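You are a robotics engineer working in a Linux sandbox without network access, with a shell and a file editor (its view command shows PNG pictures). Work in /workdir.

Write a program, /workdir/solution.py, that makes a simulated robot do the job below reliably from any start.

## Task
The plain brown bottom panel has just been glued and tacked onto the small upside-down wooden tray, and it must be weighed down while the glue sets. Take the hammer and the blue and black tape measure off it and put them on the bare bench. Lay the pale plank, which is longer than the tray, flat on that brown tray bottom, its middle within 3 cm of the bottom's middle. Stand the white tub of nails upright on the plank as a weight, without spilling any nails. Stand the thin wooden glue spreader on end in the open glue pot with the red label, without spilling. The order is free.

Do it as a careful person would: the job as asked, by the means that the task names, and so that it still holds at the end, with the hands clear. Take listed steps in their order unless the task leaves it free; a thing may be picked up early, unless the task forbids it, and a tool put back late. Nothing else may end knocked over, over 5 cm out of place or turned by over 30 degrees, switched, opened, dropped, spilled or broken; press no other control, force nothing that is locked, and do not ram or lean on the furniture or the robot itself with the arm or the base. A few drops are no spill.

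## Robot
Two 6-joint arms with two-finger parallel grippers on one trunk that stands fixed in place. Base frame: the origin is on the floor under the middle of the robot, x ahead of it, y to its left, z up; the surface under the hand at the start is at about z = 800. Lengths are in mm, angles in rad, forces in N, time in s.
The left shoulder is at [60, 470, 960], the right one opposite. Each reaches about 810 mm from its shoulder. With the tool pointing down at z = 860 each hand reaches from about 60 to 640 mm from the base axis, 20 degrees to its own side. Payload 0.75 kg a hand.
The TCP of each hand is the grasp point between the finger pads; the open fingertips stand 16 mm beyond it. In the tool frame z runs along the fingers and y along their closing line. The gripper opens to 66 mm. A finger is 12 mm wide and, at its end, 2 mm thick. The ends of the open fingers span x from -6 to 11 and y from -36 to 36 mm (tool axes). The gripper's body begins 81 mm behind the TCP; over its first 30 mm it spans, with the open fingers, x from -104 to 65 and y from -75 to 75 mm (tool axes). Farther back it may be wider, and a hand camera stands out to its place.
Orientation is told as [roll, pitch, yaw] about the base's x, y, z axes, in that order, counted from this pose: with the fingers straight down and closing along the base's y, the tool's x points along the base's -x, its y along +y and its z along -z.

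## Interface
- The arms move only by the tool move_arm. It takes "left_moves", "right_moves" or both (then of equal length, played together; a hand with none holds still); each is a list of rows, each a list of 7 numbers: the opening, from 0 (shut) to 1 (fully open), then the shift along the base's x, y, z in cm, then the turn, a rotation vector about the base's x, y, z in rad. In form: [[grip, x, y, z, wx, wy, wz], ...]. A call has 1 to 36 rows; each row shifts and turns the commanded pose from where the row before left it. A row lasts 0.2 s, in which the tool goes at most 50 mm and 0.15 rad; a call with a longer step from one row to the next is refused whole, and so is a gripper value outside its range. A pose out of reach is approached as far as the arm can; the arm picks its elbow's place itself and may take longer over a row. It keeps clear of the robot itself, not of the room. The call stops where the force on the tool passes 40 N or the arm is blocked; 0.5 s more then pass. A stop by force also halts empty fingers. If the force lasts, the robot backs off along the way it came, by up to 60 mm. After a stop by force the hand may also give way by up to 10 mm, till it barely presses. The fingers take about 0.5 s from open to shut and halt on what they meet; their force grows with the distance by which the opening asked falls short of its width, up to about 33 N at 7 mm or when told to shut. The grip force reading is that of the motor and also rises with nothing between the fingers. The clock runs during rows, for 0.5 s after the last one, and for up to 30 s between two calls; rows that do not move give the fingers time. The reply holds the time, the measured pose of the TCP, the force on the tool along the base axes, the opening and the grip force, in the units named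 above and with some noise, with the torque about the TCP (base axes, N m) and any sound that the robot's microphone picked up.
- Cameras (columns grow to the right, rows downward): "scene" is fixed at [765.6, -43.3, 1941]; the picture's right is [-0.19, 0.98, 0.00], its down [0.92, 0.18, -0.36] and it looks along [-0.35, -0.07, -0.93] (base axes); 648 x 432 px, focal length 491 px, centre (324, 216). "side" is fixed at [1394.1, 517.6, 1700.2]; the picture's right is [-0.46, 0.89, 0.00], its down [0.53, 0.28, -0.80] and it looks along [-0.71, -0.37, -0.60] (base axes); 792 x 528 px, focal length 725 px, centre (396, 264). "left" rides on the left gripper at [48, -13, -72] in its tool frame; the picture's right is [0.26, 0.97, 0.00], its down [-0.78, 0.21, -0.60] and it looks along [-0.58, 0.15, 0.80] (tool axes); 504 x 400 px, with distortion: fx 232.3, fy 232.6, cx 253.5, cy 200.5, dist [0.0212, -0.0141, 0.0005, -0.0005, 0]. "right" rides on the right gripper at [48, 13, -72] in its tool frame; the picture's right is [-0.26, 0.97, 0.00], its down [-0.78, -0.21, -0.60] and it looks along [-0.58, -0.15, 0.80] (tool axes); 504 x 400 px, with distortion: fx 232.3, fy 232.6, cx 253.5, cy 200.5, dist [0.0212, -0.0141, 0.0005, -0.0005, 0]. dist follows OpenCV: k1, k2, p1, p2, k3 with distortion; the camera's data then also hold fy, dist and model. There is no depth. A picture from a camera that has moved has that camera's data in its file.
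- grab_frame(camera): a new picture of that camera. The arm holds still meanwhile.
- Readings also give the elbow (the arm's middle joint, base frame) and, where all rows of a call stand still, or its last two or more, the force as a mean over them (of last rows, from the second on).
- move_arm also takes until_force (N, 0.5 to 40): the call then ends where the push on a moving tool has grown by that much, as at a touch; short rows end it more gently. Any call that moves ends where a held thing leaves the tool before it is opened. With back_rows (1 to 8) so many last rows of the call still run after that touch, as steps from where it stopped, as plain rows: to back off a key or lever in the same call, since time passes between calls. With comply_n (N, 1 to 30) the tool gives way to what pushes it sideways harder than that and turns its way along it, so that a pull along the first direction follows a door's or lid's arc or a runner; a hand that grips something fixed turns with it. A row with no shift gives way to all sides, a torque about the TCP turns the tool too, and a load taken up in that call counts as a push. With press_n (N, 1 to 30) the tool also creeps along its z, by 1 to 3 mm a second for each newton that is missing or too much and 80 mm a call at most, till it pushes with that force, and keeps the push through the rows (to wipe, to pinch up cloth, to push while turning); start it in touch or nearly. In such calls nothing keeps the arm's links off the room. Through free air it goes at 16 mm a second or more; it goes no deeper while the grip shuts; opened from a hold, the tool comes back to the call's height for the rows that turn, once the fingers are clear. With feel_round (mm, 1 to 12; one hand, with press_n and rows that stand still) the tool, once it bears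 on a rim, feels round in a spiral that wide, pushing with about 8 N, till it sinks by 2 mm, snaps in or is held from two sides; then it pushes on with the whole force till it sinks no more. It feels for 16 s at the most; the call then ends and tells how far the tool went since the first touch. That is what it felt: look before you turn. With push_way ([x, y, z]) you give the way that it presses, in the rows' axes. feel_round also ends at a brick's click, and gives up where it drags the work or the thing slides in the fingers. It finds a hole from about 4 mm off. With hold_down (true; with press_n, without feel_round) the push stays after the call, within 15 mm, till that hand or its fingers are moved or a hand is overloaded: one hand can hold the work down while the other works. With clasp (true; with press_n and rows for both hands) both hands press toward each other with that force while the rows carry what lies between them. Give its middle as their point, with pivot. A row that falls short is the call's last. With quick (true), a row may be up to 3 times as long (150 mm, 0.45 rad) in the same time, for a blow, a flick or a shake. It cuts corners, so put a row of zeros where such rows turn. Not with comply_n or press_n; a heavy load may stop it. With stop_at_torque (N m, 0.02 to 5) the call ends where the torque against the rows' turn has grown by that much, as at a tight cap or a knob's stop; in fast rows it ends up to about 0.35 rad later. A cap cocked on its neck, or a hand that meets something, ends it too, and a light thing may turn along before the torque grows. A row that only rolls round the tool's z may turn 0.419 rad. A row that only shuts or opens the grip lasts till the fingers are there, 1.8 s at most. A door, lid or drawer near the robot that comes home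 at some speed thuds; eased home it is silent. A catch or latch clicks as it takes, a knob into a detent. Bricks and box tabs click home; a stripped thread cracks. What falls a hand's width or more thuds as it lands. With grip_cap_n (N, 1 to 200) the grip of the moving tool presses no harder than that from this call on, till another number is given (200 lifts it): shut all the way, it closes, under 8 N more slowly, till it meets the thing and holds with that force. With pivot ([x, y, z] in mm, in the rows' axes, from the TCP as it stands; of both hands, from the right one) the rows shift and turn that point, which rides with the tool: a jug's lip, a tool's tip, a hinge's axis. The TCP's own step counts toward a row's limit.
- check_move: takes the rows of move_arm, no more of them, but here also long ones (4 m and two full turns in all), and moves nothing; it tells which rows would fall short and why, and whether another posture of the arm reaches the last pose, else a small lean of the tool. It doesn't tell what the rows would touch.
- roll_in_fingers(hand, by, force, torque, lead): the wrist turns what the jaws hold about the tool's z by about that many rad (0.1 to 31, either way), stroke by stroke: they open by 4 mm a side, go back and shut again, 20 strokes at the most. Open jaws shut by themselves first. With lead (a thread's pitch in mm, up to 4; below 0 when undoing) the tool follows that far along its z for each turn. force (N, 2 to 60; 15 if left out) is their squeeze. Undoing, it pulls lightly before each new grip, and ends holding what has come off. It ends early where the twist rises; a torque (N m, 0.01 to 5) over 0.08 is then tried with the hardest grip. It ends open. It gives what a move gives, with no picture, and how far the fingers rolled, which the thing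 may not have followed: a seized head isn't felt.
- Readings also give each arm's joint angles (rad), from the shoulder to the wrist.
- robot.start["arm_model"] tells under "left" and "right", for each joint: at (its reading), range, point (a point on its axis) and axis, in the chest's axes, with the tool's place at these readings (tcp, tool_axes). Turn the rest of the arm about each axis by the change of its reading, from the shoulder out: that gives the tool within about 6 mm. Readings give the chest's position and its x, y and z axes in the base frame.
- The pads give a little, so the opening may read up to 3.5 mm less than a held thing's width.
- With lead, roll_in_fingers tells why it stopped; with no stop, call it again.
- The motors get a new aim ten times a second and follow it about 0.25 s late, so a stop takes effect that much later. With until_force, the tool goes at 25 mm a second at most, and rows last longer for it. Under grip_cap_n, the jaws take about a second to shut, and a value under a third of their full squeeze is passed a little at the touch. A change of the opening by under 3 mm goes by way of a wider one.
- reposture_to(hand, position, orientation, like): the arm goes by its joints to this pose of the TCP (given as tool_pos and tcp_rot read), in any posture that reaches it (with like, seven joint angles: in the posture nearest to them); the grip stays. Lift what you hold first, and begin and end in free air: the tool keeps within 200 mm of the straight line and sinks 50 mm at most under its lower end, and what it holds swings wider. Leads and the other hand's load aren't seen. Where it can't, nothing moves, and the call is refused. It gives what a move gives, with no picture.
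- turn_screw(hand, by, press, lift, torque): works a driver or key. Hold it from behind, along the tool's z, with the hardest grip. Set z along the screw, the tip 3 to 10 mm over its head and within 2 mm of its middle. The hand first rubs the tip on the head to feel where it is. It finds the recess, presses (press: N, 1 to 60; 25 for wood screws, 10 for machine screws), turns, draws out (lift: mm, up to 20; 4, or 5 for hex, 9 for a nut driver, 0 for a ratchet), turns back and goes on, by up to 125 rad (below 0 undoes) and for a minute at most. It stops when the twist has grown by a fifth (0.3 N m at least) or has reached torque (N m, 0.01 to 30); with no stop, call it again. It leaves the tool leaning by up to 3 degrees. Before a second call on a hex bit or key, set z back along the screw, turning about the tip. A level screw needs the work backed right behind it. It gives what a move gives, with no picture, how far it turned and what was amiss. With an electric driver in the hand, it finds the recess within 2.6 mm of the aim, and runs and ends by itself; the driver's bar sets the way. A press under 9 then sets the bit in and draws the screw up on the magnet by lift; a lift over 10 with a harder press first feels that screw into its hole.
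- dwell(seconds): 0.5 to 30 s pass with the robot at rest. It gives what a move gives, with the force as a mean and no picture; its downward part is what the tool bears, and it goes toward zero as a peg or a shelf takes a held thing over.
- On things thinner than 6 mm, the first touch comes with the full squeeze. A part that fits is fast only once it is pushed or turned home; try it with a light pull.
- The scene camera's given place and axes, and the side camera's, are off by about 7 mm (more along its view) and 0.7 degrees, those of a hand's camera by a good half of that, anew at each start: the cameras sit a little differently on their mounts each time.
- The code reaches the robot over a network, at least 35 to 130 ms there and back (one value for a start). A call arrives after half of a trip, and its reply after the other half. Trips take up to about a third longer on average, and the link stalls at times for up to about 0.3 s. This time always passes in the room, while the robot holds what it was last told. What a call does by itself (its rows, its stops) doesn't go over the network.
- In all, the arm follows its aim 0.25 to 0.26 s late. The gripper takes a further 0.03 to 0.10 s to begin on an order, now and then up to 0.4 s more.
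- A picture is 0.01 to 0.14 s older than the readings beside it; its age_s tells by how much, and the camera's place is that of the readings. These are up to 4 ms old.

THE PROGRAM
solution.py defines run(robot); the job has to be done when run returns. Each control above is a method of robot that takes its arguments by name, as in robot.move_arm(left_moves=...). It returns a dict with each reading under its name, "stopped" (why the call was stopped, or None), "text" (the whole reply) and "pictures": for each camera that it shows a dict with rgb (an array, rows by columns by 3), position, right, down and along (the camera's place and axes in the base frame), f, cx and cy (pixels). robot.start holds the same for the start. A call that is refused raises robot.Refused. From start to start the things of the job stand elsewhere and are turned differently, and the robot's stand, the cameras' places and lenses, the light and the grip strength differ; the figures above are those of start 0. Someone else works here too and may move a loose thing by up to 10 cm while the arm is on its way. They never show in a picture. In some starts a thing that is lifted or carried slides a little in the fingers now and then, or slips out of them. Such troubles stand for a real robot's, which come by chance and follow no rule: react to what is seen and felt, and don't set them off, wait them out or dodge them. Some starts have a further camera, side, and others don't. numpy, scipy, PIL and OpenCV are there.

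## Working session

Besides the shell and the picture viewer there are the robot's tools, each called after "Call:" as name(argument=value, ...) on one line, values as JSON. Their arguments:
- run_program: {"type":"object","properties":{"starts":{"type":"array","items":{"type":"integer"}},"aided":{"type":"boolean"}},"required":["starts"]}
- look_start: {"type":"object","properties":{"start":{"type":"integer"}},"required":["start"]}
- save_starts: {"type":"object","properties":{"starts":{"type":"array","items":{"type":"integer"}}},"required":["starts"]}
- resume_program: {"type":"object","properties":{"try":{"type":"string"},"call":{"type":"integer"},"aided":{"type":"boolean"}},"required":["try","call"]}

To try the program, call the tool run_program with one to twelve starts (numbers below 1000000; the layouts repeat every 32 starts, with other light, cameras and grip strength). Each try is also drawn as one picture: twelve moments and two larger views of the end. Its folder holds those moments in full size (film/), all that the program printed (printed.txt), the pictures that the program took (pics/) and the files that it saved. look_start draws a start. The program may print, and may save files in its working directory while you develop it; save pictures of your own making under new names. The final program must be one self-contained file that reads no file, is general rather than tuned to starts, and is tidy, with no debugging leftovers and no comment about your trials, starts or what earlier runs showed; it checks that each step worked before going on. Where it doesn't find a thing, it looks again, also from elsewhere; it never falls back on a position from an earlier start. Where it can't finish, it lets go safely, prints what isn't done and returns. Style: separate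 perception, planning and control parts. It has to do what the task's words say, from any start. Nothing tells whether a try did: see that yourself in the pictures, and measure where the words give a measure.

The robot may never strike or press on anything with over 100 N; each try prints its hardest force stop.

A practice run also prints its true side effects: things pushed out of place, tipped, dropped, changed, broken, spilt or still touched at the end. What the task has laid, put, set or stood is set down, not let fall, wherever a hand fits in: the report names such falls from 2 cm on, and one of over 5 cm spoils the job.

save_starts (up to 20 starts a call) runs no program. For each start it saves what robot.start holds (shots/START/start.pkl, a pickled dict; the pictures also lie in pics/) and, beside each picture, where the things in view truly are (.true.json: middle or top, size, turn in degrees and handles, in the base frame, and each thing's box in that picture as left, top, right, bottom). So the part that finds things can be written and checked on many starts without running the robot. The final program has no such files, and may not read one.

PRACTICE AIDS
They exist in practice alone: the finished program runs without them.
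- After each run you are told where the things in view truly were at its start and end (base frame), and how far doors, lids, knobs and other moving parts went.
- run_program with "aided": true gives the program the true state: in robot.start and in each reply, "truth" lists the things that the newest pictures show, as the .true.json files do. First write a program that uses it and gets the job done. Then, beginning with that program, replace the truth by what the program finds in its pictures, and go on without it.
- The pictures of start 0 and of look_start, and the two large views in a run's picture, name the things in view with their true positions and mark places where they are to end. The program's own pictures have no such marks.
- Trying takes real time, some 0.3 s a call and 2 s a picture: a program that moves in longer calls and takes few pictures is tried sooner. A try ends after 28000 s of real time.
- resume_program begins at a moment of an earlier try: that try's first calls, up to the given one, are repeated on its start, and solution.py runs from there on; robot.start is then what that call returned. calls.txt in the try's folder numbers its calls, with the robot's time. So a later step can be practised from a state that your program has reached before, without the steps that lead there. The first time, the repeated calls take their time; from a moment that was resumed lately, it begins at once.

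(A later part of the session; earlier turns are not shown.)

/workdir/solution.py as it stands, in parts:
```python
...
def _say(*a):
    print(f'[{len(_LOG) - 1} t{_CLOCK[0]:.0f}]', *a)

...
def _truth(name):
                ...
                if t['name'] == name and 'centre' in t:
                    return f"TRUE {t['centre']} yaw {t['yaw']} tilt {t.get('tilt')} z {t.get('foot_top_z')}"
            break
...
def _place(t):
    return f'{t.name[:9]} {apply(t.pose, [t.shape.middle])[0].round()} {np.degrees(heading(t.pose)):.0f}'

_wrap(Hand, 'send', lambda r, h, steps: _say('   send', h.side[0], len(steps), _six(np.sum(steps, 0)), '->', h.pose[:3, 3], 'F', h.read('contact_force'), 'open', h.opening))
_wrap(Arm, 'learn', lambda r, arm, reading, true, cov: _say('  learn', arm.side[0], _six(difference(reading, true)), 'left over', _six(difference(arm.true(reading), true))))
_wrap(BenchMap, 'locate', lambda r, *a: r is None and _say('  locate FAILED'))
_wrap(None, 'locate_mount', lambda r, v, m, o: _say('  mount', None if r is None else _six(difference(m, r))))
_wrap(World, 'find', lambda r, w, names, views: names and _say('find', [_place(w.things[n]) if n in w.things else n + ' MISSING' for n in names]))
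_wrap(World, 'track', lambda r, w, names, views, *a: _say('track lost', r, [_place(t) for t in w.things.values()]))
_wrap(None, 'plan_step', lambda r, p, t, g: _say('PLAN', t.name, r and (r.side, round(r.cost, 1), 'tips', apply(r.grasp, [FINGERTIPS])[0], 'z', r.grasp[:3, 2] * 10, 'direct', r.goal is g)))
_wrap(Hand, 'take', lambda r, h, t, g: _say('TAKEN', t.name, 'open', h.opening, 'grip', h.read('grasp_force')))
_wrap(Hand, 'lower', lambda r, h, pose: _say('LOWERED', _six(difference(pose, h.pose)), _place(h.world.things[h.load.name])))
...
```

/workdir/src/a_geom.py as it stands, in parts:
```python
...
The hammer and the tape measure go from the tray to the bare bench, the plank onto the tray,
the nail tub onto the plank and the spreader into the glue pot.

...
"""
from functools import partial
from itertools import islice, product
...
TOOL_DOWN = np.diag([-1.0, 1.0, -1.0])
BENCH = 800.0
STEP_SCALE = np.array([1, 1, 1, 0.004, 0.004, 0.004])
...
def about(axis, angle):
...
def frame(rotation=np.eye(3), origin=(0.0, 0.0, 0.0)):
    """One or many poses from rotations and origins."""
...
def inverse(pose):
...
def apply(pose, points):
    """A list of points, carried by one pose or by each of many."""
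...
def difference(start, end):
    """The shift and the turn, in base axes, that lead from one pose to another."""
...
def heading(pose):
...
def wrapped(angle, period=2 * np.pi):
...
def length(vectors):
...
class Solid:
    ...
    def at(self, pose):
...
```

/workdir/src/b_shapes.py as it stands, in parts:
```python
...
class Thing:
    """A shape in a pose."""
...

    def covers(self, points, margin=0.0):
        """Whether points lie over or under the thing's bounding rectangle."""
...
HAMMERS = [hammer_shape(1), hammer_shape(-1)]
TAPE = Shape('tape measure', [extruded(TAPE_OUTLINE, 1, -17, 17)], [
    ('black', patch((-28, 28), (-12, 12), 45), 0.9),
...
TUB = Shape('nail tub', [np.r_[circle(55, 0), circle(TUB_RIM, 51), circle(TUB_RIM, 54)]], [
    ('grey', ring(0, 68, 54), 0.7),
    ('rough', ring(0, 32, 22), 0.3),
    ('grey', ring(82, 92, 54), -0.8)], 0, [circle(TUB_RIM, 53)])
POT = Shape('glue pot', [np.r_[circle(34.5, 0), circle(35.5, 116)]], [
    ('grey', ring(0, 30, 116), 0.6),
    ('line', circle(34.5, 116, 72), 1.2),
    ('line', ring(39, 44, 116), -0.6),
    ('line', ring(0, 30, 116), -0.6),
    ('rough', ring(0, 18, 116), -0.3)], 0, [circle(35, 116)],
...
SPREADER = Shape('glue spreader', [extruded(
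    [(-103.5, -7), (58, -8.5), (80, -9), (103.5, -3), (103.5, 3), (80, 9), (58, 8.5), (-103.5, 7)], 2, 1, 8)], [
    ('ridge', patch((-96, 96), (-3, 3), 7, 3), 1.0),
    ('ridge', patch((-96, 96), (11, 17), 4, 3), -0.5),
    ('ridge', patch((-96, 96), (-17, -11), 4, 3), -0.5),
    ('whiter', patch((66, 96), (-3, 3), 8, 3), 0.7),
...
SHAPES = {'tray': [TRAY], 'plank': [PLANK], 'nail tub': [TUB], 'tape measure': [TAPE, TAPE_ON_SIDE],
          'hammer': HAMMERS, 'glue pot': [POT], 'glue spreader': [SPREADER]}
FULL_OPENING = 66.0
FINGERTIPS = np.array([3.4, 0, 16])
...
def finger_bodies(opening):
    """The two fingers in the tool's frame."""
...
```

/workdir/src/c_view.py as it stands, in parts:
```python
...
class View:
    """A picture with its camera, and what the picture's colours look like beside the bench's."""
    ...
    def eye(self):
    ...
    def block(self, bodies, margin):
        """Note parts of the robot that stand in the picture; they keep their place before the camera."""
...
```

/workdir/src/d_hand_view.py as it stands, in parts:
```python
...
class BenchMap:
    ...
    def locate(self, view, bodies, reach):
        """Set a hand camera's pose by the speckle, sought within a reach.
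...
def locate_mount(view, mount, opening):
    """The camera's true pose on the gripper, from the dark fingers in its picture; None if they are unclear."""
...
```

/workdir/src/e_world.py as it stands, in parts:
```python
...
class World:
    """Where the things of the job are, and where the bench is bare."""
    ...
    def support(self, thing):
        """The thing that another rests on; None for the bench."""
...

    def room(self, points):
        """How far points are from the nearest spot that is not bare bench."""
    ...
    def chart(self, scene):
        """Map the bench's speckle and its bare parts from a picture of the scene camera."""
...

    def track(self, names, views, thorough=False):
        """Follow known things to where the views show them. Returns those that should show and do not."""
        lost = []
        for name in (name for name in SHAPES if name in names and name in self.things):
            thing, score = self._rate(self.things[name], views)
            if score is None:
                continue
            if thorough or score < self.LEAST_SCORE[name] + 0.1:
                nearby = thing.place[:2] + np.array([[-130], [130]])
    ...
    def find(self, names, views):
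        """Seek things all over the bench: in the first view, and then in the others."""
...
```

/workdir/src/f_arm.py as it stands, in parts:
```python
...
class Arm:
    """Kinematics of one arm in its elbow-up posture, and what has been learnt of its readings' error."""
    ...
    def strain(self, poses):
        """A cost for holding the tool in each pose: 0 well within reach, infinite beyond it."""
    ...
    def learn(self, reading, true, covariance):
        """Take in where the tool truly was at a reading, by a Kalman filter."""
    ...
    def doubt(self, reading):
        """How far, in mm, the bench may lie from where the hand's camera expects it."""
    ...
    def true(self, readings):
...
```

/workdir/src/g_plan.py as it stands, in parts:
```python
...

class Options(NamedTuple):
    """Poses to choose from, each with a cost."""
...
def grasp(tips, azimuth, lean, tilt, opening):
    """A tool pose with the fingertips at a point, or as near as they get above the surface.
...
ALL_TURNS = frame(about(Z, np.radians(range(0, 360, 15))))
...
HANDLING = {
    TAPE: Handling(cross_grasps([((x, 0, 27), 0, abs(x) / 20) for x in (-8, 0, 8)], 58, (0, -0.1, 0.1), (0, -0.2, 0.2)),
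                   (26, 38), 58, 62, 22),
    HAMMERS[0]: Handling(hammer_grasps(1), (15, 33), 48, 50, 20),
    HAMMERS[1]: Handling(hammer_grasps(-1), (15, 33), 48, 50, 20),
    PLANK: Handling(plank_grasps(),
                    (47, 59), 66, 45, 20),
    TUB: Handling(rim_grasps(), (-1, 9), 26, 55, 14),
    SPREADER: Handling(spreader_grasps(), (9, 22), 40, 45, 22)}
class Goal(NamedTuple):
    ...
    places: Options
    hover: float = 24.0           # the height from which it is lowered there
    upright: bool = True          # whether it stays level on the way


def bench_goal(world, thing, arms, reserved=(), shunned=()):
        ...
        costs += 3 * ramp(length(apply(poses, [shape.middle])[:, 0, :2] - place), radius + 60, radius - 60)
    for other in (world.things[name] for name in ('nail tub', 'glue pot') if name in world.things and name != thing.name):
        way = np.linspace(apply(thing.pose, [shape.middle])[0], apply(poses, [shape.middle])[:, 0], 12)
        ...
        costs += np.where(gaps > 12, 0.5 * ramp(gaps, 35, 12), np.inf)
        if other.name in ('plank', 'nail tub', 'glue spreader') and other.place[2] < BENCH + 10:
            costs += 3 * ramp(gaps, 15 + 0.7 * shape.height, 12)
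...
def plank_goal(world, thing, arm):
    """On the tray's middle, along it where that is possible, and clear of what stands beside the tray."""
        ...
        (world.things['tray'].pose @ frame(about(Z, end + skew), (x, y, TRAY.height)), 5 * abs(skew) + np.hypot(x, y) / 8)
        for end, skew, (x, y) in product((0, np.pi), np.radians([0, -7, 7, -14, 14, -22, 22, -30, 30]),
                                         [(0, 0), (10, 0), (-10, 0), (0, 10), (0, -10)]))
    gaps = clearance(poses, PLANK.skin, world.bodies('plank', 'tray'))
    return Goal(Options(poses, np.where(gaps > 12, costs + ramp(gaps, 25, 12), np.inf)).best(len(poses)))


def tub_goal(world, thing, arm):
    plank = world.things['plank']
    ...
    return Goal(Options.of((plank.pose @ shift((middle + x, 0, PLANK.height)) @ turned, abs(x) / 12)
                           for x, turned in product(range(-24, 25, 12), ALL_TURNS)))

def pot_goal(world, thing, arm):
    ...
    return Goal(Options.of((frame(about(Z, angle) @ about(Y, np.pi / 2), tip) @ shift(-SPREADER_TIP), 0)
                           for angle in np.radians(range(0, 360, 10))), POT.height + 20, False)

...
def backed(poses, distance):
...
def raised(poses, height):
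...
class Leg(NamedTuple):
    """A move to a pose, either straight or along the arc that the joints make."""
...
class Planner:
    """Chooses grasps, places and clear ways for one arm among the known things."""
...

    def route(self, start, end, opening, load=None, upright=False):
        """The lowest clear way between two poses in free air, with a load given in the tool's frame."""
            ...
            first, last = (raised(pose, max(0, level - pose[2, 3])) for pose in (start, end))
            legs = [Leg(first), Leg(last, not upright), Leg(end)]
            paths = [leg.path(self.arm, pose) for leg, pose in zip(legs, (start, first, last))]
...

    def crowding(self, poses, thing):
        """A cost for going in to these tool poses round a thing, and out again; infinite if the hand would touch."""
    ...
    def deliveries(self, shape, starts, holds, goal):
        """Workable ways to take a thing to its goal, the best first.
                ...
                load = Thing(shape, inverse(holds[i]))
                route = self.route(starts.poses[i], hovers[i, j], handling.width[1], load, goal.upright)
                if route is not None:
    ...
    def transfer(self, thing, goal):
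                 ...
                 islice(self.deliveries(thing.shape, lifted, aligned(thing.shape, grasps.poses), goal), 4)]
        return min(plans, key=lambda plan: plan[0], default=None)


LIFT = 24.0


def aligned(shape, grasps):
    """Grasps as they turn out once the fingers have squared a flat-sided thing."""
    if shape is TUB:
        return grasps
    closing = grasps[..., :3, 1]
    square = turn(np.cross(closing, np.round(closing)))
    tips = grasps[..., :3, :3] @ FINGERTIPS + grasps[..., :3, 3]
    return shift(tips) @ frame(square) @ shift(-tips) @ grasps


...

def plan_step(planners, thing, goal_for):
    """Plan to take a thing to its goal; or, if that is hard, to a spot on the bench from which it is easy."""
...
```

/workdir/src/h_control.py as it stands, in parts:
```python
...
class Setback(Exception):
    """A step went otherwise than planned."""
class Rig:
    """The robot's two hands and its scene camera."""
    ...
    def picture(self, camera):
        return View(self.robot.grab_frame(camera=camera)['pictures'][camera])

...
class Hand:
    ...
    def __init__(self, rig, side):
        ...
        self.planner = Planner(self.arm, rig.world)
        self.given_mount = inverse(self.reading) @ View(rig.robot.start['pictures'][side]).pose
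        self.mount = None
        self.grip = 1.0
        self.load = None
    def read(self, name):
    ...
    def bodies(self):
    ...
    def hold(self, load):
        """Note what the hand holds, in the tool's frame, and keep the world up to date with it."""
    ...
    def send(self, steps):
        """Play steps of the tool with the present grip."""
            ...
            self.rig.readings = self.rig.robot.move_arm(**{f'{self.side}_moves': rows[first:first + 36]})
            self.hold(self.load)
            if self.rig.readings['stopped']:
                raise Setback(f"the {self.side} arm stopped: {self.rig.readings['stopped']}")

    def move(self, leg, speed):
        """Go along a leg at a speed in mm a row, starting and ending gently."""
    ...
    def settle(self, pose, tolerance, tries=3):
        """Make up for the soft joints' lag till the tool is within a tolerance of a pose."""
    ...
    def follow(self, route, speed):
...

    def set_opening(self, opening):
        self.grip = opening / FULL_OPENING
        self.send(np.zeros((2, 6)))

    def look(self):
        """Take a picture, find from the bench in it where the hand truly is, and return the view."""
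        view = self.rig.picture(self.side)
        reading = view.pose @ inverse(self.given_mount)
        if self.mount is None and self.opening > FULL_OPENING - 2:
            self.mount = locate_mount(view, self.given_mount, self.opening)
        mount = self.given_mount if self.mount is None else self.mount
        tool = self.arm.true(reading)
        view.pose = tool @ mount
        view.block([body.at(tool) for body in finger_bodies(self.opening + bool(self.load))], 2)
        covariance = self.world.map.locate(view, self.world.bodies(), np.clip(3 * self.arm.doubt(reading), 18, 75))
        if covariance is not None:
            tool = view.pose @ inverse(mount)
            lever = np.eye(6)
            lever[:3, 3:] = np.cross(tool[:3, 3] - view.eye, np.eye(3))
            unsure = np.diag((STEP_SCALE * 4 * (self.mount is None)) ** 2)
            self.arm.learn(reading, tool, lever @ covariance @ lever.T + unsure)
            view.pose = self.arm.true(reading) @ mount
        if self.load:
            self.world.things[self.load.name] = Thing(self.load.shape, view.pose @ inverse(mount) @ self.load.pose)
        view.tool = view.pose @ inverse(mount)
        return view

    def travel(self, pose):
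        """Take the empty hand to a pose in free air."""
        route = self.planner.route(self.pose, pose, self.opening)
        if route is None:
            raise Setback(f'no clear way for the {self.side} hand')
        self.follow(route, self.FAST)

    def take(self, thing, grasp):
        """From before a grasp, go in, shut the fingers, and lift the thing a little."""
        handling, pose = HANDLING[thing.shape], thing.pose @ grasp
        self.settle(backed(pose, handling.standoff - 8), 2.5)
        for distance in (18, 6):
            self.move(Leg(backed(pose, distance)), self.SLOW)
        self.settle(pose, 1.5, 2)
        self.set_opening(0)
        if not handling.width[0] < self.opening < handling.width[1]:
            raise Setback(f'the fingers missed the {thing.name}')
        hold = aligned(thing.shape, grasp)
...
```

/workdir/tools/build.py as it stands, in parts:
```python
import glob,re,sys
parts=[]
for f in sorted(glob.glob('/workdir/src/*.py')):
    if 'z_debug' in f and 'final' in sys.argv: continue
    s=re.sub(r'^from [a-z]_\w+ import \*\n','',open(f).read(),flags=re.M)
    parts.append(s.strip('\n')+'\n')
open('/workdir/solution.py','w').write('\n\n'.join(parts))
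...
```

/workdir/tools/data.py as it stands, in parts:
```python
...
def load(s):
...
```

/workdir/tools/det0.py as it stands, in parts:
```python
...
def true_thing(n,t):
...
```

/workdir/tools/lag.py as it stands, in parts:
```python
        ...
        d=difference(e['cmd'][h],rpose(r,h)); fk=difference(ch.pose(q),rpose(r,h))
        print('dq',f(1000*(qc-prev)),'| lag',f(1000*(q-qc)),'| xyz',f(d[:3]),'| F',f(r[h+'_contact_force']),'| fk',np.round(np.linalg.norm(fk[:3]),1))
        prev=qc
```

```bash
cd /workdir && python3 - <<'E'
import re
p='src/h_control.py'; s=open(p).read()
s=s.replace("""        self.given_mount = inverse(self.reading) @ View(rig.robot.start['pictures'][side]).pose
        self.mount = None
""","""        self.mount = self.given_mount = inverse(self.reading) @ View(rig.robot.start['pictures'][side]).pose
        self.mount_known = False
""")
s=s.replace("""            self.hold(self.load)
            if self.rig.readings['stopped']:
""","""            if self.load and self.opening < HANDLING[self.load.shape].width[0]:
                name, self.load = self.load.name, None
                del self.world.things[name]
                raise Setback(f'the {name} slipped out of the fingers')
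            self.hold(self.load)
            if self.rig.readings['stopped']:
""")
a=s.index("    def look(self):"); 
s=s[:a]+'''    def look(self):
        """Take a picture, find from the bench in it where the hand truly is, and return the view."""
        view = self.rig.picture(self.side)
        reading = view.pose @ inverse(self.given_mount)
        if not self.mount_known and self.opening > FULL_OPENING - 2:
            mount = locate_mount(view, self.given_mount, self.opening)
            if mount is not None:
                self.mount, self.mount_known = mount, True
        tool = self.arm.true(reading)
        view.pose = tool @ self.mount
        view.block([body.at(tool) for body in finger_bodies(self.opening + bool(self.load))], 2)
        covariance = self.world.map.locate(view, self.world.bodies(), np.clip(3 * self.arm.doubt(reading), 18, 75))
        if covariance is not None:
            tool = view.pose @ inverse(self.mount)
            lever = np.eye(6)
            lever[:3, 3:] = np.cross(tool[:3, 3] - view.eye, np.eye(3))
            unsure = np.diag((STEP_SCALE * (0 if self.mount_known else 4)) ** 2)
            self.arm.learn(reading, tool, lever @ covariance @ lever.T + unsure)
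            view.pose = self.arm.true(reading) @ self.mount
        if self.load:
            self.world.things[self.load.name] = Thing(self.load.shape, self.arm.true(reading) @ self.load.pose)
        return view

    def travel(self, pose):
        """Take the empty hand to a pose in free air."""
        route = self.planner.route(self.pose, pose, self.opening)
        if route is None:
            raise Setback(f'no clear way for the {self.side} hand')
        self.follow(route, self.FAST)

    def park(self):
        """Take the empty hand to where it hides nothing of the bench."""
        parked = station(self.side, *PARKED)
        self.follow(self.planner.route(self.pose, parked, FULL_OPENING) or self.planner.escape(self.pose, parked), self.FAST)
        self.grip = 1.0

    def take(self, thing, grasp):
        """From before a grasp, go in and shut the fingers on the thing."""
        handling, pose = HANDLING[thing.shape], thing.pose @ grasp
        self.set_opening(handling.opening)
        self.settle(backed(pose, handling.standoff - 8), 2.5)
        for distance in (18, 6):
            self.move(Leg(backed(pose, distance)), self.SLOW)
        self.settle(pose, 1.5, 2)
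        self.set_opening(0)
        if not handling.width[0] < self.opening < handling.width[1]:
            self.let_go(handling)
            raise Setback(f'the fingers missed the {thing.name}')
        self.hold(Thing(thing.shape, inverse(aligned(thing.shape, grasp))))

    def lift(self):
        lifted = raised(self.pose, LIFT)
        self.move(Leg(lifted), self.SLOW)
        self.settle(lifted, 4, 2)

    def lower(self, pose):
        """Bring the load down to where the tool has this pose, and on till the load is borne."""
        for height in (16, 9):
            self.move(Leg(raised(pose, height)), self.SLOW)
        stalls = 0
        for _ in range(20):
            before = self.pose[2, 3]
            self.send([-3 * np.r_[Z, 0, 0, 0]])
            stalls = stalls + 1 if before - self.pose[2, 3] < 1.2 else 0
            if stalls == 2:
                self.send([5 * np.r_[Z, 0, 0, 0]])
                return
        raise Setback(f'nothing bears the {self.load.name}')

    def let_go(self, handling):
        """Open the fingers and draw the hand back from between the things."""
        self.load = None
        self.set_opening(handling.opening)
        clear = backed(self.pose, handling.standoff)
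        self.move(Leg(clear), 1.5 * self.SLOW)
        self.settle(clear, 5, 1)
'''
open(p,'w').write(s)

p='src/g_plan.py'; s=open(p).read()
s=s.replace("""    hover: float = 24.0           # the height from which it is lowered there
    upright: bool = True          # whether it stays level on the way
""","""    hover: float = LIFT           # the height from which it is lowered there
""")
s=s.replace("""LIFT = 24.0


def aligned""","""def aligned""")
s=s.replace("""class Options(NamedTuple):""","""LIFT = 24.0
PARKED = (130, 770, 1120, 1.2)
LOOKOUTS = [[(330, 470, 1070, 0), (330, 400, 1100, -1.2)], [(400, 150, 1040, -2.0), (470, 450, 1040, 1.3)]]


def station(side, x, y, z, yaw):
    \"\"\"A pose with the fingers down, given for the left hand and mirrored for the right.\"\"\"
    sign = 1 if side == 'left' else -1
    return frame(about(Z, sign * yaw) @ TOOL_DOWN, (x, sign * y, z))


class Options(NamedTuple):""",1)
s=s.replace("POT.height + 20, False)","POT.height + 20)")
s=s.replace("load, goal.upright)","load)")
s=s.replace("load=None, upright=False):","load=None):")
s=s.replace("Leg(last, not upright)","Leg(last, not load or load.shape is SPREADER)")
s=s.replace("np.radians([0, -7, 7, -14, 14, -22, 22, -30, 30]),\n                                         [(0, 0), (10, 0), (-10, 0), (0, 10), (0, -10)]))",
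 "np.radians([0, -7, 7, -14, 14]),\n                                         [(0, 0), (12, 0), (-12, 0), (0, 10), (0, -10)]))")
s=s.replace("""    def crowding(self, poses, thing):""","""    def highest(self, pose, most):
        \"\"\"A pose raised by as much, up to a limit, as the arm can.\"\"\"
        poses = raised(pose, np.linspace(0, most, 11)[:, None])
        return poses[np.cumprod(np.isfinite(self.arm.strain(poses[1:]))).sum()]

    def escape(self, start, end):
        \"\"\"A way up and over everything, for a hand that is too near something for a planned route.\"\"\"
        return [Leg(self.highest(start, max(end[2, 3] - start[2, 3], 0))), Leg(end, True)]

    def crowding(self, poses, thing):""")
s=s.replace("""def aligned(shape, grasps):""","""    def delivery(self, tool, load, goal):
        \"\"\"The best way on to its goal for a thing that is held: (the thing as placed, route), or None.\"\"\"
        ways = self.deliveries(load.shape, Options(tool[None], np.zeros(1)), inverse(load.pose)[None], goal)
        best = min(islice(ways, 4), key=lambda way: way[0], default=None)
        return best and best[2:]


def aligned(shape, grasps):""").replace("default=None)\n\n\n    def delivery","default=None)\n\n    def delivery")
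s=s.replace("(-1, 9), 26, 55, 14)","(1, 9), 26, 55, 14)")
open(p,'w').write(s)
E
cat > src/i_job.py <<'E'
from h_control import *


# ======================================================================================
# The job
# ======================================================================================

class Job:
    """Looks at the bench, does the next open step, and looks again."""

    MOST_TRIES = 7

    def __init__(self, robot):
        self.robot, self.world = robot, World()
        self.rig = Rig(robot, self.world)
        self.hands = list(self.rig.hands.values())
        self.tries = Counter()

    def run(self):
        for hand in self.hands:
            self.attempt(hand, hand.park)
        while True:
            self.survey()
            name, plan = self.next_move()
            if plan is None:
                break
            self.tries[name] += 1
            hand = self.rig.hands[plan.side]
            self.attempt(hand, self.transfer, hand, self.world.things[name], plan)
        for words in self.undone():
            print('Not done:', words)

    def undone(self):
        world = self.world
        steps = [('the tape measure onto the bare bench', world.lies_aside('tape measure')),
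                 ('the hammer onto the bare bench', world.lies_aside('hammer')),
                 ('the plank onto the middle of the tray', world.plank_laid()),
                 ('the nail tub onto the plank', world.plank_laid() and world.tub_stands()),
                 ('the glue spreader into the pot', world.spreader_stands())]
        return [words for words, done in steps if not done]

    def open_moves(self):
        """What could be moved now, and to what goal, in the order of the job."""
        world, things = self.world, self.world.things
        if 'tray' in things:
            tools = [name for name in ('tape measure', 'hammer') if not world.lies_aside(name)]
            yield from ((name, aside_goal) for name in tools)
            if world.plank_laid():
                if not world.tub_stands():
                    yield 'nail tub', tub_goal
            elif 'plank' in things and not any(name in things and world.support(things[name]) for name in tools):
                if 'nail tub' in things and tub_in_the_way(world):
                    yield 'nail tub', aside_goal
                else:
                    yield 'plank', plank_goal
        if 'glue pot' in things and not world.spreader_stands():
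            yield 'glue spreader', pot_goal

    def next_move(self):
        for name, goal_for in self.open_moves():
            thing = self.world.things.get(name)
            if thing and thing.shape in HANDLING and self.tries[name] < self.MOST_TRIES:
                plan = plan_step([hand.planner for hand in self.hands], thing, goal_for)
                if plan:
                    return name, plan
        return None, None

    def survey(self):
        """Bring the world up to date from the scene camera, and from nearby for things that had to be sought."""
        world, scene = self.world, self.rig.scene()
        sought = world.track(SHAPES, [scene], SHAPES) + [name for name in SHAPES if name not in world.things]
        world.find(sought, [scene])
        world.chart(scene)
        views = [scene]
        for lookouts in LOOKOUTS:
            if sought:
                for hand in self.hands:
                    self.attempt(hand, self.tour, hand, lookouts, views)
                world.find(sought, views)
                world.chart(scene)
                sought = [name for name in sought if name not in world.things]

    def tour(self, hand, lookouts, views):
        for lookout in lookouts:
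            hand.travel(station(hand.side, *lookout))
            views.append(hand.look())
        hand.park()

    def attempt(self, hand, action, *arguments):
        """Do something with a hand. After a setback, leave the hand empty and parked."""
        for step in (partial(action, *arguments), partial(self.recover, hand), partial(self.give_up, hand)):
            try:
                return step()
            except (Setback, self.robot.Refused) as reason:
                print('Setback:', reason)

    def recover(self, hand):
        hand.rest()
        if hand.load:
            self.deliver(hand, aside_goal)
        hand.park()

    def give_up(self, hand):
        if hand.load:
            hand.lower(raised(hand.pose, -self.world.height_above_ground(hand.load.name)))
            hand.let_go(HANDLING[hand.load.shape])
        hand.park()

    def transfer(self, hand, thing, plan):
        self.approach(hand, thing, plan.grasp)
        hand.take(self.world.things[thing.name], plan.grasp)
        hand.look()
        hand.lift()
        hand.look()
        self.deliver(hand, plan.goal)
        hand.park()

    def approach(self, hand, thing, grasp):
        """Bring the hand before a grasp, looking on the way whether everything is still in its place."""
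        before = backed(thing.pose @ grasp, HANDLING[thing.shape].standoff)
        for pose in (hand.planner.highest(before, 90), before):
            hand.travel(pose)
            shifted = self.changes([hand.look(), self.rig.scene()], [thing.name])
            if shifted:
                raise Setback(f"not where it was: {', '.join(shifted)}")

    def changes(self, views, watched, held=None):
        """Follow the things in new views; returns those that are no longer where they were."""
        before = dict(self.world.things)
        lost = self.world.track([name for name in before if name != held], views, watched)
        return [name for name, thing in before.items()
                if name in lost and name in watched or thing.apart(self.world.things[name]) > 15]

    def deliver(self, hand, goal_for):
        """Carry the load to above its goal, make sure of both from there, and set it down."""
        world, name, handling = self.world, hand.load.name, HANDLING[hand.load.shape]
        for _ in range(4):
            goal = goal_for(world, world.things[name], hand.arm)
            delivery = hand.planner.delivery(hand.pose, hand.load, goal)
            if delivery is None:
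                raise Setback(f'no clear way for the {name}')
            placed, route = delivery
            hand.follow(route, handling.speed)
            views = [hand.look(), self.rig.scene()]
            if not self.changes(views, goal.on, name):
                break
        else:
            raise Setback(f'the place for the {name} cannot be made sure of')
        pose = placed.pose @ inverse(hand.load.pose)
        hand.settle(raised(pose, goal.hover), 2.5)
        hand.lower(pose)
        hand.look()
        hand.let_go(handling)
        world.things[name] = placed
        world.track([name], [hand.look()])


def run(robot):
    Job(robot).run()
E
python3 - <<'E'
p='/workdir/src/a_geom.py'; s=open(p).read()
s=s.replace("from functools import partial","from collections import Counter\nfrom functools import partial")
open(p,'w').write(s)

p='/workdir/src/b_shapes.py'; s=open(p).read()
s=s.replace('''    def covers(self, points, margin=0.0):''','''    def apart(self, other):
        """How far the thing is from where another one of its kind is, turning counted in."""
        turned = wrapped(heading(other.pose) - heading(self.pose), self.shape.period) if self.shape.period else 0
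        middles = [apply(thing.pose, [thing.shape.middle])[0] for thing in (self, other)]
        return length(middles[1] - middles[0]) + abs(turned) * length(self.shape.corners - self.shape.middle).max() / 2

    def covers(self, points, margin=0.0):''')
open(p,'w').write(s)

p='/workdir/src/g_plan.py'; s=open(p).read()
s=s.replace("""    hover: float = LIFT           # the height from which it is lowered there
""","""    on: tuple = ()                # the things that it goes on or in
    hover: float = LIFT           # the height from which it is lowered there
""")
s=s.replace("np.inf)).best(len(poses)))\n\n\ndef tub_goal","""np.inf)).best(len(poses)), ('tray',))


def tub_in_the_way(world):
    return bool(world.support(world.things['nail tub'])) or not len(plank_goal(world, None, None).places.poses)


def tub_goal""")
s=s.replace("product(range(-24, 25, 12), ALL_TURNS)))","product(range(-24, 25, 12), ALL_TURNS)), ('tray', 'plank'))")
s=s.replace("POT.height + 20)","('glue pot',), POT.height + 20)")
open(p,'w').write(s)

p='/workdir/src/h_control.py'; s=open(p).read()
s=s.replace('''    def set_opening(self, opening):
        self.grip = opening / FULL_OPENING
        self.send(np.zeros((2, 6)))
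''','''    def rest(self):
        self.send(np.zeros((2, 6)))

    def set_opening(self, opening):
        self.grip = opening / FULL_OPENING
        self.rest()
''')
s=s.replace("""self.FAST)
        self.grip = 1.0
""","""self.FAST)
        self.grip = 1.0
""")
open(p,'w').write(s)

p='/workdir/src/e_world.py'; s=open(p).read()
s=s.replace('''    def room(self, points):''','''    def height_above_ground(self, name):
        """How far a thing that is held could sink before it meets the bench or another thing."""
        thing = self.things[name]
        skin = apply(thing.pose, thing.shape.skin)
        grounds = [np.where(other.covers(skin), other.top, BENCH) for other in self.things.values() if other is not thing]
        return (skin[:, 2] - np.max([np.full(len(skin), BENCH), *grounds], 0)).min()

    def offset(self, name, base):
        """Where a thing's foot is in the frame of the thing that should bear it; None if it rests elsewhere."""
        if name not in self.things or base not in self.things or self.support(self.things[name]) is not self.things[base]:
            return None
        return apply(inverse(self.things[base].pose), [self.things[name].place])[0, :2]

    def lies_aside(self, name):
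        return name in self.things and self.things[name].place[2] < BENCH + 5

    def plank_laid(self):
        offset = self.offset('plank', 'tray')
        return offset is not None and length(offset) < 23

    def tub_stands(self):
        offset = self.offset('nail tub', 'plank')
        return offset is not None and (np.abs(offset) < (60, 16)).all()

    def spreader_stands(self):
        return 'glue spreader' in self.things and self.things['glue spreader'].top > BENCH + POT.height

    def room(self, points):''')
s=s.replace("def track(self, names, views, thorough=False):","def track(self, names, views, watched=()):")
s=s.replace("""        for name in (name for name in SHAPES if name in names and name in self.things):
""","""        for name in (name for name in SHAPES if name in names and name in self.things):
            if name == 'glue spreader' and self.spreader_stands():
                continue
""")
s=s.replace("if thorough or score","if name in watched or score")
open(p,'w').write(s)
E
cat > src/z_debug.py <<'E'


# ---------------- development only ----------------
import pickle, time, traceback
np.set_printoptions(suppress=True, linewidth=200, precision=1)
_LOG, _STATES, _LINES = [], [], []
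_CLOCK = [0.0]
_ALL = [shape for shapes in SHAPES.values() for shape in shapes]


def _slim(reply):
    reply = dict(reply)
    reply['pictures'] = {k: {a: b for a, b in v.items() if a != 'rgb'} for k, v in reply.get('pictures', {}).items()}
    return reply


class _Recorder:
    def __init__(self, robot):
        self._robot, self.start, self.Refused = robot, robot.start, robot.Refused
        _LOG.append(('start', {}, _slim(robot.start)))

    def __getattr__(self, name):
        def call(**kw):
            reply = getattr(self._robot, name)(**kw)
            _LOG.append((name, kw, _slim(reply)))
            _CLOCK[0] = reply.get('time_s', _CLOCK[0])
            if reply.get('stopped'):
                _say('STOPPED', reply['stopped'], '|', reply['text'][:300].replace('\n', ' '))
            for line in reply.get('text', '').split('\n'):
                if 'sound' in line or 'heard' in line or 'thud' in line:
                    _say('SOUND', line)
            return reply
        return call


def _say(*a):
    _LINES.append(f'[{len(_LOG) - 1} t{_CLOCK[0]:.0f}] ' + ' '.join(map(str, a)))


_print = print


def print(*a):
    _say('PRINT', *a)
    _print(f't{_CLOCK[0]:.0f}', *a)


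def _six(d):
    return np.r_[d[:3], np.degrees(d[3:])]


def _wrap(owner, name, after):
    inner = getattr(owner, name) if owner else globals()[name]

    def outer(*a, **k):
        result = inner(*a, **k)
        after(result, *a, **k)
        return result
    setattr(owner, name, outer) if owner else globals().__setitem__(name, outer)


def _truth(name):
    for _, _, reply in _LOG[::-1]:
        if 'truth' in reply:
            for t in reply['truth']:
                if t['name'] == name and 'centre' in t:
                    return f"TRUE {t['centre']} yaw {t['yaw']} tilt {t.get('tilt')} z {t.get('foot_top_z')}"
            break
    return ''


def _place(t):
    return f'{t.name[:9]} {apply(t.pose, [t.shape.middle])[0].round()} {np.degrees(heading(t.pose)):.0f}'


def _state(view, world, hand=None):
    _STATES.append(dict(
        call=len(_LOG) - 1, camera=hand.side if hand else 'scene', pose=view.pose,
        blockers=[(b.corners, b.planes, m) for b, m in view._blockers],
        things={n: (_ALL.index(t.shape), t.pose) for n, t in world.things.items()},
        **(dict(mount=hand.mount, opening=hand.opening, load=hand.load and (_ALL.index(hand.load.shape), hand.load.pose)) if hand else {})))
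    if hand and hand.load:
        t = world.things[hand.load.name]
        _say('HELD', _place(t), 'tilt', round(np.degrees(np.arccos(t.pose[2, 2])), 1), _truth(t.name), 'open', hand.opening)


_wrap(Hand, 'look', lambda v, h: _state(v, h.world, h))
_wrap(Rig, 'scene', lambda v, rig: _state(v, rig.world))
_wrap(Hand, 'send', lambda r, h, steps: _say('   send', h.side[0], len(steps), _six(np.sum(steps, 0)), '->', h.pose[:3, 3], 'F', h.read('contact_force'), 'open', h.opening))
_wrap(Arm, 'learn', lambda r, arm, reading, true, cov: _say('  learn', arm.side[0], _six(difference(reading, true)), 'left over', _six(difference(arm.true(reading), true))))
_wrap(BenchMap, 'locate', lambda r, *a: r is None and _say('  locate FAILED'))
_wrap(None, 'locate_mount', lambda r, v, m, o: _say('  mount', None if r is None else _six(difference(m, r))))
_wrap(World, 'find', lambda r, w, names, views: names and _say('find', [_place(w.things[n]) if n in w.things else n + ' MISSING' for n in names]))
_wrap(World, 'track', lambda r, w, names, views, *a: _say('track lost', r, [_place(t) for t in w.things.values()]))
_wrap(None, 'plan_step', lambda r, p, t, g: _say('PLAN', t.name, g.__name__, r and (r.side, float(round(r.cost, 1)), 'tips', apply(r.grasp, [FINGERTIPS])[0], 'z', r.grasp[:3, 2] * 10, 'direct', r.goal is g)))
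_wrap(Hand, 'take', lambda r, h, t, g: _say('TAKEN', t.name, 'open', h.opening, 'grip', h.read('grasp_force')))
_wrap(Hand, 'lower', lambda r, h, pose: _say('LOWERED', _six(difference(pose, h.pose)), _place(h.world.things[h.load.name])))
_run = run


def run(robot):
    try:
        _run(_Recorder(robot))
    except Exception:
        traceback.print_exc()
        _say(traceback.format_exc())
    print('cpu', round(time.process_time()), 'calls', len(_LOG))
    if not getattr(robot, 'replay', False):
        pickle.dump((_LOG, _STATES), open('log.pkl', 'wb'))
        open('debug.txt', 'w').write('\n'.join(_LINES) + '\n')
E
python3 tools/build.py && export OMP_NUM_THREADS=1 && cd tools && time python3 plan0.py 2>&1 | cut -c1-230
```

```text
1685 lines
multiprocessing.pool.RemoteTraceback: 
"""
Traceback (most recent call last):
  File "/workdir/tools/plan0.py", line 26, in one
    msg+=f' | {n[:5]} NONE {[len(p.grasps(t).poses) for p in P]} {t.place[:2].round()} {np.degrees(heading(t.pose)):.0f}'; w.things[n]=Thing(t.shape,g(w,t,P[1].arm).places.poses[0]); break
                                                                                                                                                     ~~~~~~~~~~~~~~~~~~~~~~~~~~~~^^^
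IndexError: index 0 is out of bounds for axis 0 with size 0
"""

The above exception was the direct cause of the following exception:

Traceback (most recent call last):
  File "/workdir/tools/plan0.py", line 42, in <module>
    R=Pool(2).map(one,[int(a) for a in sys.argv[1:]] or range(32))
IndexError: index 0 is out of bounds for axis 0 with size 0
real	3m29.681s
user	6m6.079s
sys	0m13.752s
```

```bash
cd /workdir && cat > tools/plan0.py <<'E'
from det0 import *
from i_job import *
from types import SimpleNamespace as NS
np.set_printoptions(suppress=True,linewidth=170,precision=1)
def layout(s):
    d,th=load(s); w=World()
    for s2 in starts():
        if all(v in th for v in NAMES.values()): break
        if s2%32==s%32: th={**load(s2)[1],**th}
    w.things={t.name:t for t in (true_thing(n,th[NAMES[n]]) for n in SH if NAMES[n] in th)}
    bare=np.zeros(World.ROOM_GRID.shape[:2],np.uint8); G=World.ROOM_GRID; bare[(G[...,0]>th['concrete bench']['top'][0]-680+5)&(G[...,1]>-510)&(G[...,1]<620)&(length(G[...,:2]-(618,-380))>50)]=1
    return d,w,bare
def one(s):
    d,w,B0=layout(s); G=World.ROOM_GRID
    T0=list(w.things.values()); relays=[]
    P=[Planner(Arm(d,h),w) for h in('left','right')]; msg=f'{s:3d}'
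    job=Job.__new__(Job); job.world=w; job.hands=[NS(planner=p) for p in P]; job.tries=Counter()
    while True:
        t0=time.time(); bare=B0.copy()
        for t in w.things.values(): bare[np.min([b.distance(G+Z*(t.place[2]-800+t.shape.height*.6)) for b in t.bodies],0)<6]=0
        w._room=5*cv2.distanceTransform(bare,cv2.DIST_L2,5)
        n,pl=job.next_move()
        if not pl: break
        job.tries[n]+=1; t=w.things[n]
        p=P[pl.side=='right']; G_=pl.grasp
        dl=p.delivery(raised(t.pose@G_,LIFT),Thing(t.shape,inverse(aligned(t.shape,G_))),pl.goal(w,t,p.arm))
        if not dl: msg+=f' | {n[:2]} NODELIVERY'; break
        placed,route=dl
        lean=np.degrees(np.arcsin(-G_[2,0])); tilt=np.degrees(np.arcsin(G_[2,1])); top=max(l.end[2,3] for l in route)-(t.pose@G_)[2,3]
        msg+=f' | {n.split()[-1][:2]} {p.arm.side[0]}{pl.cost:.1f} l{lean:.0f}'+(f' t{abs(tilt):.0f} x{(G_@np.r_[FINGERTIPS,1])[0]:.0f}' if t.shape is not TUB else '')+(f' h{top:.0f}' if 97<top<260 else '')+(f' d{length(placed.place-t.place):.0f}' if n=='hammer' else '')+(f' {time.time()-t0:.0f}s' if time.time()-t0>8 else '')
        w.things[n]=placed
        relays.append(placed)
    if job.undone(): msg+=f' UNDONE {job.undone()}'
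    im=np.full((300,620,3),60,np.uint8); im[cv2.warpAffine(B0,np.float32([[2.5,0,-165],[0,2.5,-25]]),(620,300))>0]=140
    px=lambda p:((p[:,1::-1]+(620,-200))/2).astype(np.int32)
    for L,c in ((T0,(0,255,255)),(relays,(255,0,0)),(w.things.values(),(0,0,255))):
        for t in L:
            for b in t.bodies: cv2.polylines(im,[cv2.convexHull(px(b.corners))],True,c,1)
    return msg,im,s
if __name__=='__main__':
    R=Pool(2).map(one,[int(a) for a in sys.argv[1:]] or range(32),1)
    for m,_,_ in R: print(m)
    mont([r[1] for r in R[:12]],3,'/workdir/view/plan.png',0.8,labels=[r[2] for r in R])
E
export OMP_NUM_THREADS=1 && cd tools && time python3 plan0.py 2>&1 | cut -c1-230
```

```text
  0 | me r4.0 l40 t0 x0 | ha l6.0 l-20 t0 x0 d255 | pl l6.4 l-28 t0 x15 | tu l0.7 l-10 | sp l2.3 l20 t0 x-42
  1 | me r2.4 l-28 t0 x0 | ha r9.8 l40 t6 x-0 d248 | pl l10.3 l-0 t0 x0 h129 13s | pl r8.4 l34 t4 x-45 26s | tu l2.3 l-0 h99 10s | tu r1.1 l-19 | sp l1.5 l30 t0 x-42
  2 | me r1.7 l-0 t0 x-0 | ha r3.3 l-20 t0 x26 d309 | pl r0.9 l10 t0 x-0 | tu l1.3 l-0 h99 | tu r0.2 l-0 | sp l1.8 l20 t0 x-42
  3 | me r2.2 l-10 t0 x0 | ha r5.6 l-28 t6 x26 d264 | pl l3.1 l-20 t0 x0 h151 | tu l0.3 l-0 | sp l0.6 l30 t0 x-42
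  4 | me r1.9 l-10 t0 x0 | ha r4.7 l-28 t6 x26 d286 | pl r1.5 l-28 t0 x0 | tu l1.2 l-27 | sp l1.9 l10 t0 x-42
  5 | me r2.2 l-20 t0 x-0 | ha r6.4 l34 t6 x26 d299 | pl r3.9 l-28 t0 x-0 | tu l0.7 l-19 | sp l1.1 l20 t0 x-42
  6 | me r2.6 l-0 t0 x-0 | ha r5.7 l20 t0 x-0 d327 | pl r4.9 l20 t11 x0 h106 19s | tu l1.6 l10 h129 8s | tu r0.2 l-0 | sp l2.4 l10 t0 x-42
  7 | me r1.9 l-0 t0 x-0 | ha r3.4 l-28 t0 x26 d255 | pl r1.1 l-10 t0 x-0 | tu l1.3 l-0 h99 11s | tu r0.1 l-0 | sp l2.0 l10 t0 x-42
  8 | me r1.8 l-0 t0 x-0 | ha r3.1 l-28 t0 x26 d274 | pl r2.2 l20 t4 x-0 | tu l1.3 l-0 h99 11s | tu r0.1 l-0 | sp l1.3 l20 t0 x-42
  9 | me r2.5 l-10 t0 x-0 | ha r8.8 l40 t0 x0 d277 | pl r2.2 l-28 t0 x-0 | tu l1.4 l10 h129 9s | tu r0.1 l-0 | sp l0.7 l30 t0 x-42
 10 | me r1.9 l-0 t0 x-0 | ha r2.9 l-28 t0 x26 d282 | tu l1.4 l-0 | pl r1.2 l20 t4 x-0 | tu l0.6 l-10 | sp l2.7 l-0 t0 x-42
 11 | me r2.5 l-10 t0 x-0 | ha r5.8 l-28 t6 x26 d270 | pl r3.0 l-28 t0 x-0 | tu l1.1 l-19 | sp l1.2 l20 t0 x-42
 12 | me r2.0 l-0 t0 x-0 | ha r3.7 l-28 t0 x26 d257 | pl r0.8 l-20 t0 x0 | tu l1.6 l-0 h164 9s | tu r0.3 l-0 | sp l1.6 l20 t0 x-42
 13 | me r1.6 l-0 t0 x-0 | ha r3.5 l-28 t0 x26 d185 | pl r2.5 l-20 t0 x0 | tu l1.9 l10 h99 | tu r0.1 l-0 | sp l1.2 l30 t0 x-42
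 14 | me r2.6 l-0 t0 x-0 | ha r5.6 l-20 t0 x26 d375 | pl r1.0 l-20 t0 x0 | tu l1.3 l-0 h99 9s | tu r0.1 l-0 | sp l1.8 l10 t0 x-42
 15 | me r1.8 l-10 t0 x-0 | ha r4.9 l-28 t6 x26 d257 | pl r6.6 l-28 t0 x-0 16s | tu l1.5 l-10 h99 10s | tu r0.2 l-0 | sp l1.0 l20 t0 x-42
 16 | me r2.1 l-20 t0 x-0 | ha r6.3 l34 t6 x26 d279 | tu l2.5 l-0 | pl r2.7 l-28 t0 x0 | tu l0.8 l-10 | sp l1.4 l10 t0 x-42
 17 | me r2.6 l-10 t0 x0 | ha r5.2 l-28 t0 x26 d294 | pl r6.1 l20 t8 x-0 18s | tu l1.3 l-0 10s | tu r0.2 l-0 | sp l1.6 l30 t0 x-42
 18 | me r2.0 l-0 t0 x-0 | ha r3.7 l-28 t0 x26 d248 | pl r0.6 l-20 t0 x-0 | tu l1.3 l-0 h99 10s | tu r0.1 l-0 | sp l2.6 l-0 t0 x-42
 19 | me r2.6 l-0 t0 x-0 | ha r3.6 l-10 t0 x26 d281 | pl r3.0 l-0 t8 x0 | tu r2.3 l-27 | sp l0.7 l30 t0 x-42
 20 | me r1.8 l-0 t0 x-0 | ha r3.9 l-28 t0 x26 d260 | pl r1.2 l-20 t0 x-0 | tu l2.8 l-19 | sp l2.8 l-0 t0 x-58
 21 | me r2.0 l-10 t0 x0 | ha r5.7 l34 t6 x26 d280 | tu l2.2 l-0 | pl r3.6 l28 t0 x0 | tu l1.6 l-10 | sp l1.1 l30 t0 x-42
 22 | me r1.5 l-0 t0 x-0 | ha r2.7 l-28 t0 x26 d268 | tu l2.1 l-0 h164 | pl r0.8 l20 t0 x-0 h151 | tu l0.8 l-10 h146 | sp l1.7 l10 t0 x-42
 23 | me r2.7 l-10 t0 x-0 | ha r7.5 l34 t0 x0 d249 | pl r2.3 l-28 t0 x-0 | tu l1.3 l-0 12s | tu r0.1 l-0 | sp l0.7 l30 t0 x-42
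 24 | me r1.9 l-10 t0 x-0 | ha r5.4 l34 t6 x26 d284 | pl r2.1 l-28 t4 x-0 h151 | tu l0.3 l-0 | sp l0.8 l30 t0 x-42
 25 | me r3.3 l-0 t0 x0 | ha r5.7 l-20 t0 x26 d386 | pl r5.5 l10 t4 x-0 19s | tu l1.3 l-0 h99 10s | tu r0.2 l-0 | sp l2.1 l10 t0 x-42 15s
 26 | me r3.3 l-20 t0 x-0 | ha l7.7 l40 t0 x0 d304 | pl l11.6 l40 t0 x45 10s | tu l3.2 l-27 | sp l3.6 l-0 t0 x-42
 27 | me r1.8 l-0 t0 x-0 | ha r3.2 l-28 t0 x26 d261 | pl r0.7 l-20 t0 x-0 | tu l3.3 l-27 | sp l1.1 l20 t0 x-42
 28 | me r2.8 l-10 t0 x-0 | ha r7.5 l-28 t6 x26 d248 | pl r1.9 l28 t0 x0 | tu l1.5 l-0 h99 9s | tu r0.3 l-0 | sp l0.6 l30 t0 x-42
 29 | me r2.0 l-10 t0 x-0 | ha r5.3 l34 t6 x26 d267 | tu l1.3 l-0 | pl r1.3 l-28 t0 x-0 | tu l1.2 l-19 | sp l0.9 l20 t0 x-42
 30 | me r3.2 l-0 t0 x0 | ha r5.4 l-20 t6 x26 d281 | tu l5.4 l-0 h129 | pl r3.4 l-10 t11 x-0 | tu l1.4 l-0 h164 12s | tu r0.1 l-0 | sp l1.8 l20 t0 x-42
 31 | me r2.6 l-20 t0 x0 | ha l2.1 l10 t0 x26 d267 | tu l3.2 l-0 | pl l2.3 l10 t8 x-0 | tu l0.3 l-0 | sp l2.1 l10 t0 x-42
real	6m14.599s
user	10m10.650s
sys	0m22.212s
```

```bash
cd /workdir && python3 - <<'E'
p='src/h_control.py'; s=open(p).read()
s=s.replace("""        parked = station(self.side, *PARKED)
        self.follow(self.planner.route(self.pose, parked, FULL_OPENING) or self.planner.escape(self.pose, parked), self.FAST)
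        self.grip = 1.0
""","""        parked = station(self.side, *PARKED)
        route = self.planner.route(self.pose, parked, self.opening) if self.world.things else None
        self.follow(route or self.planner.escape(self.pose, parked), self.FAST)
        self.grip = 1.0
""")
open(p,'w').write(s)
E
python3 tools/build.py; python3 -c "import solution"
```

```text
1686 lines
```

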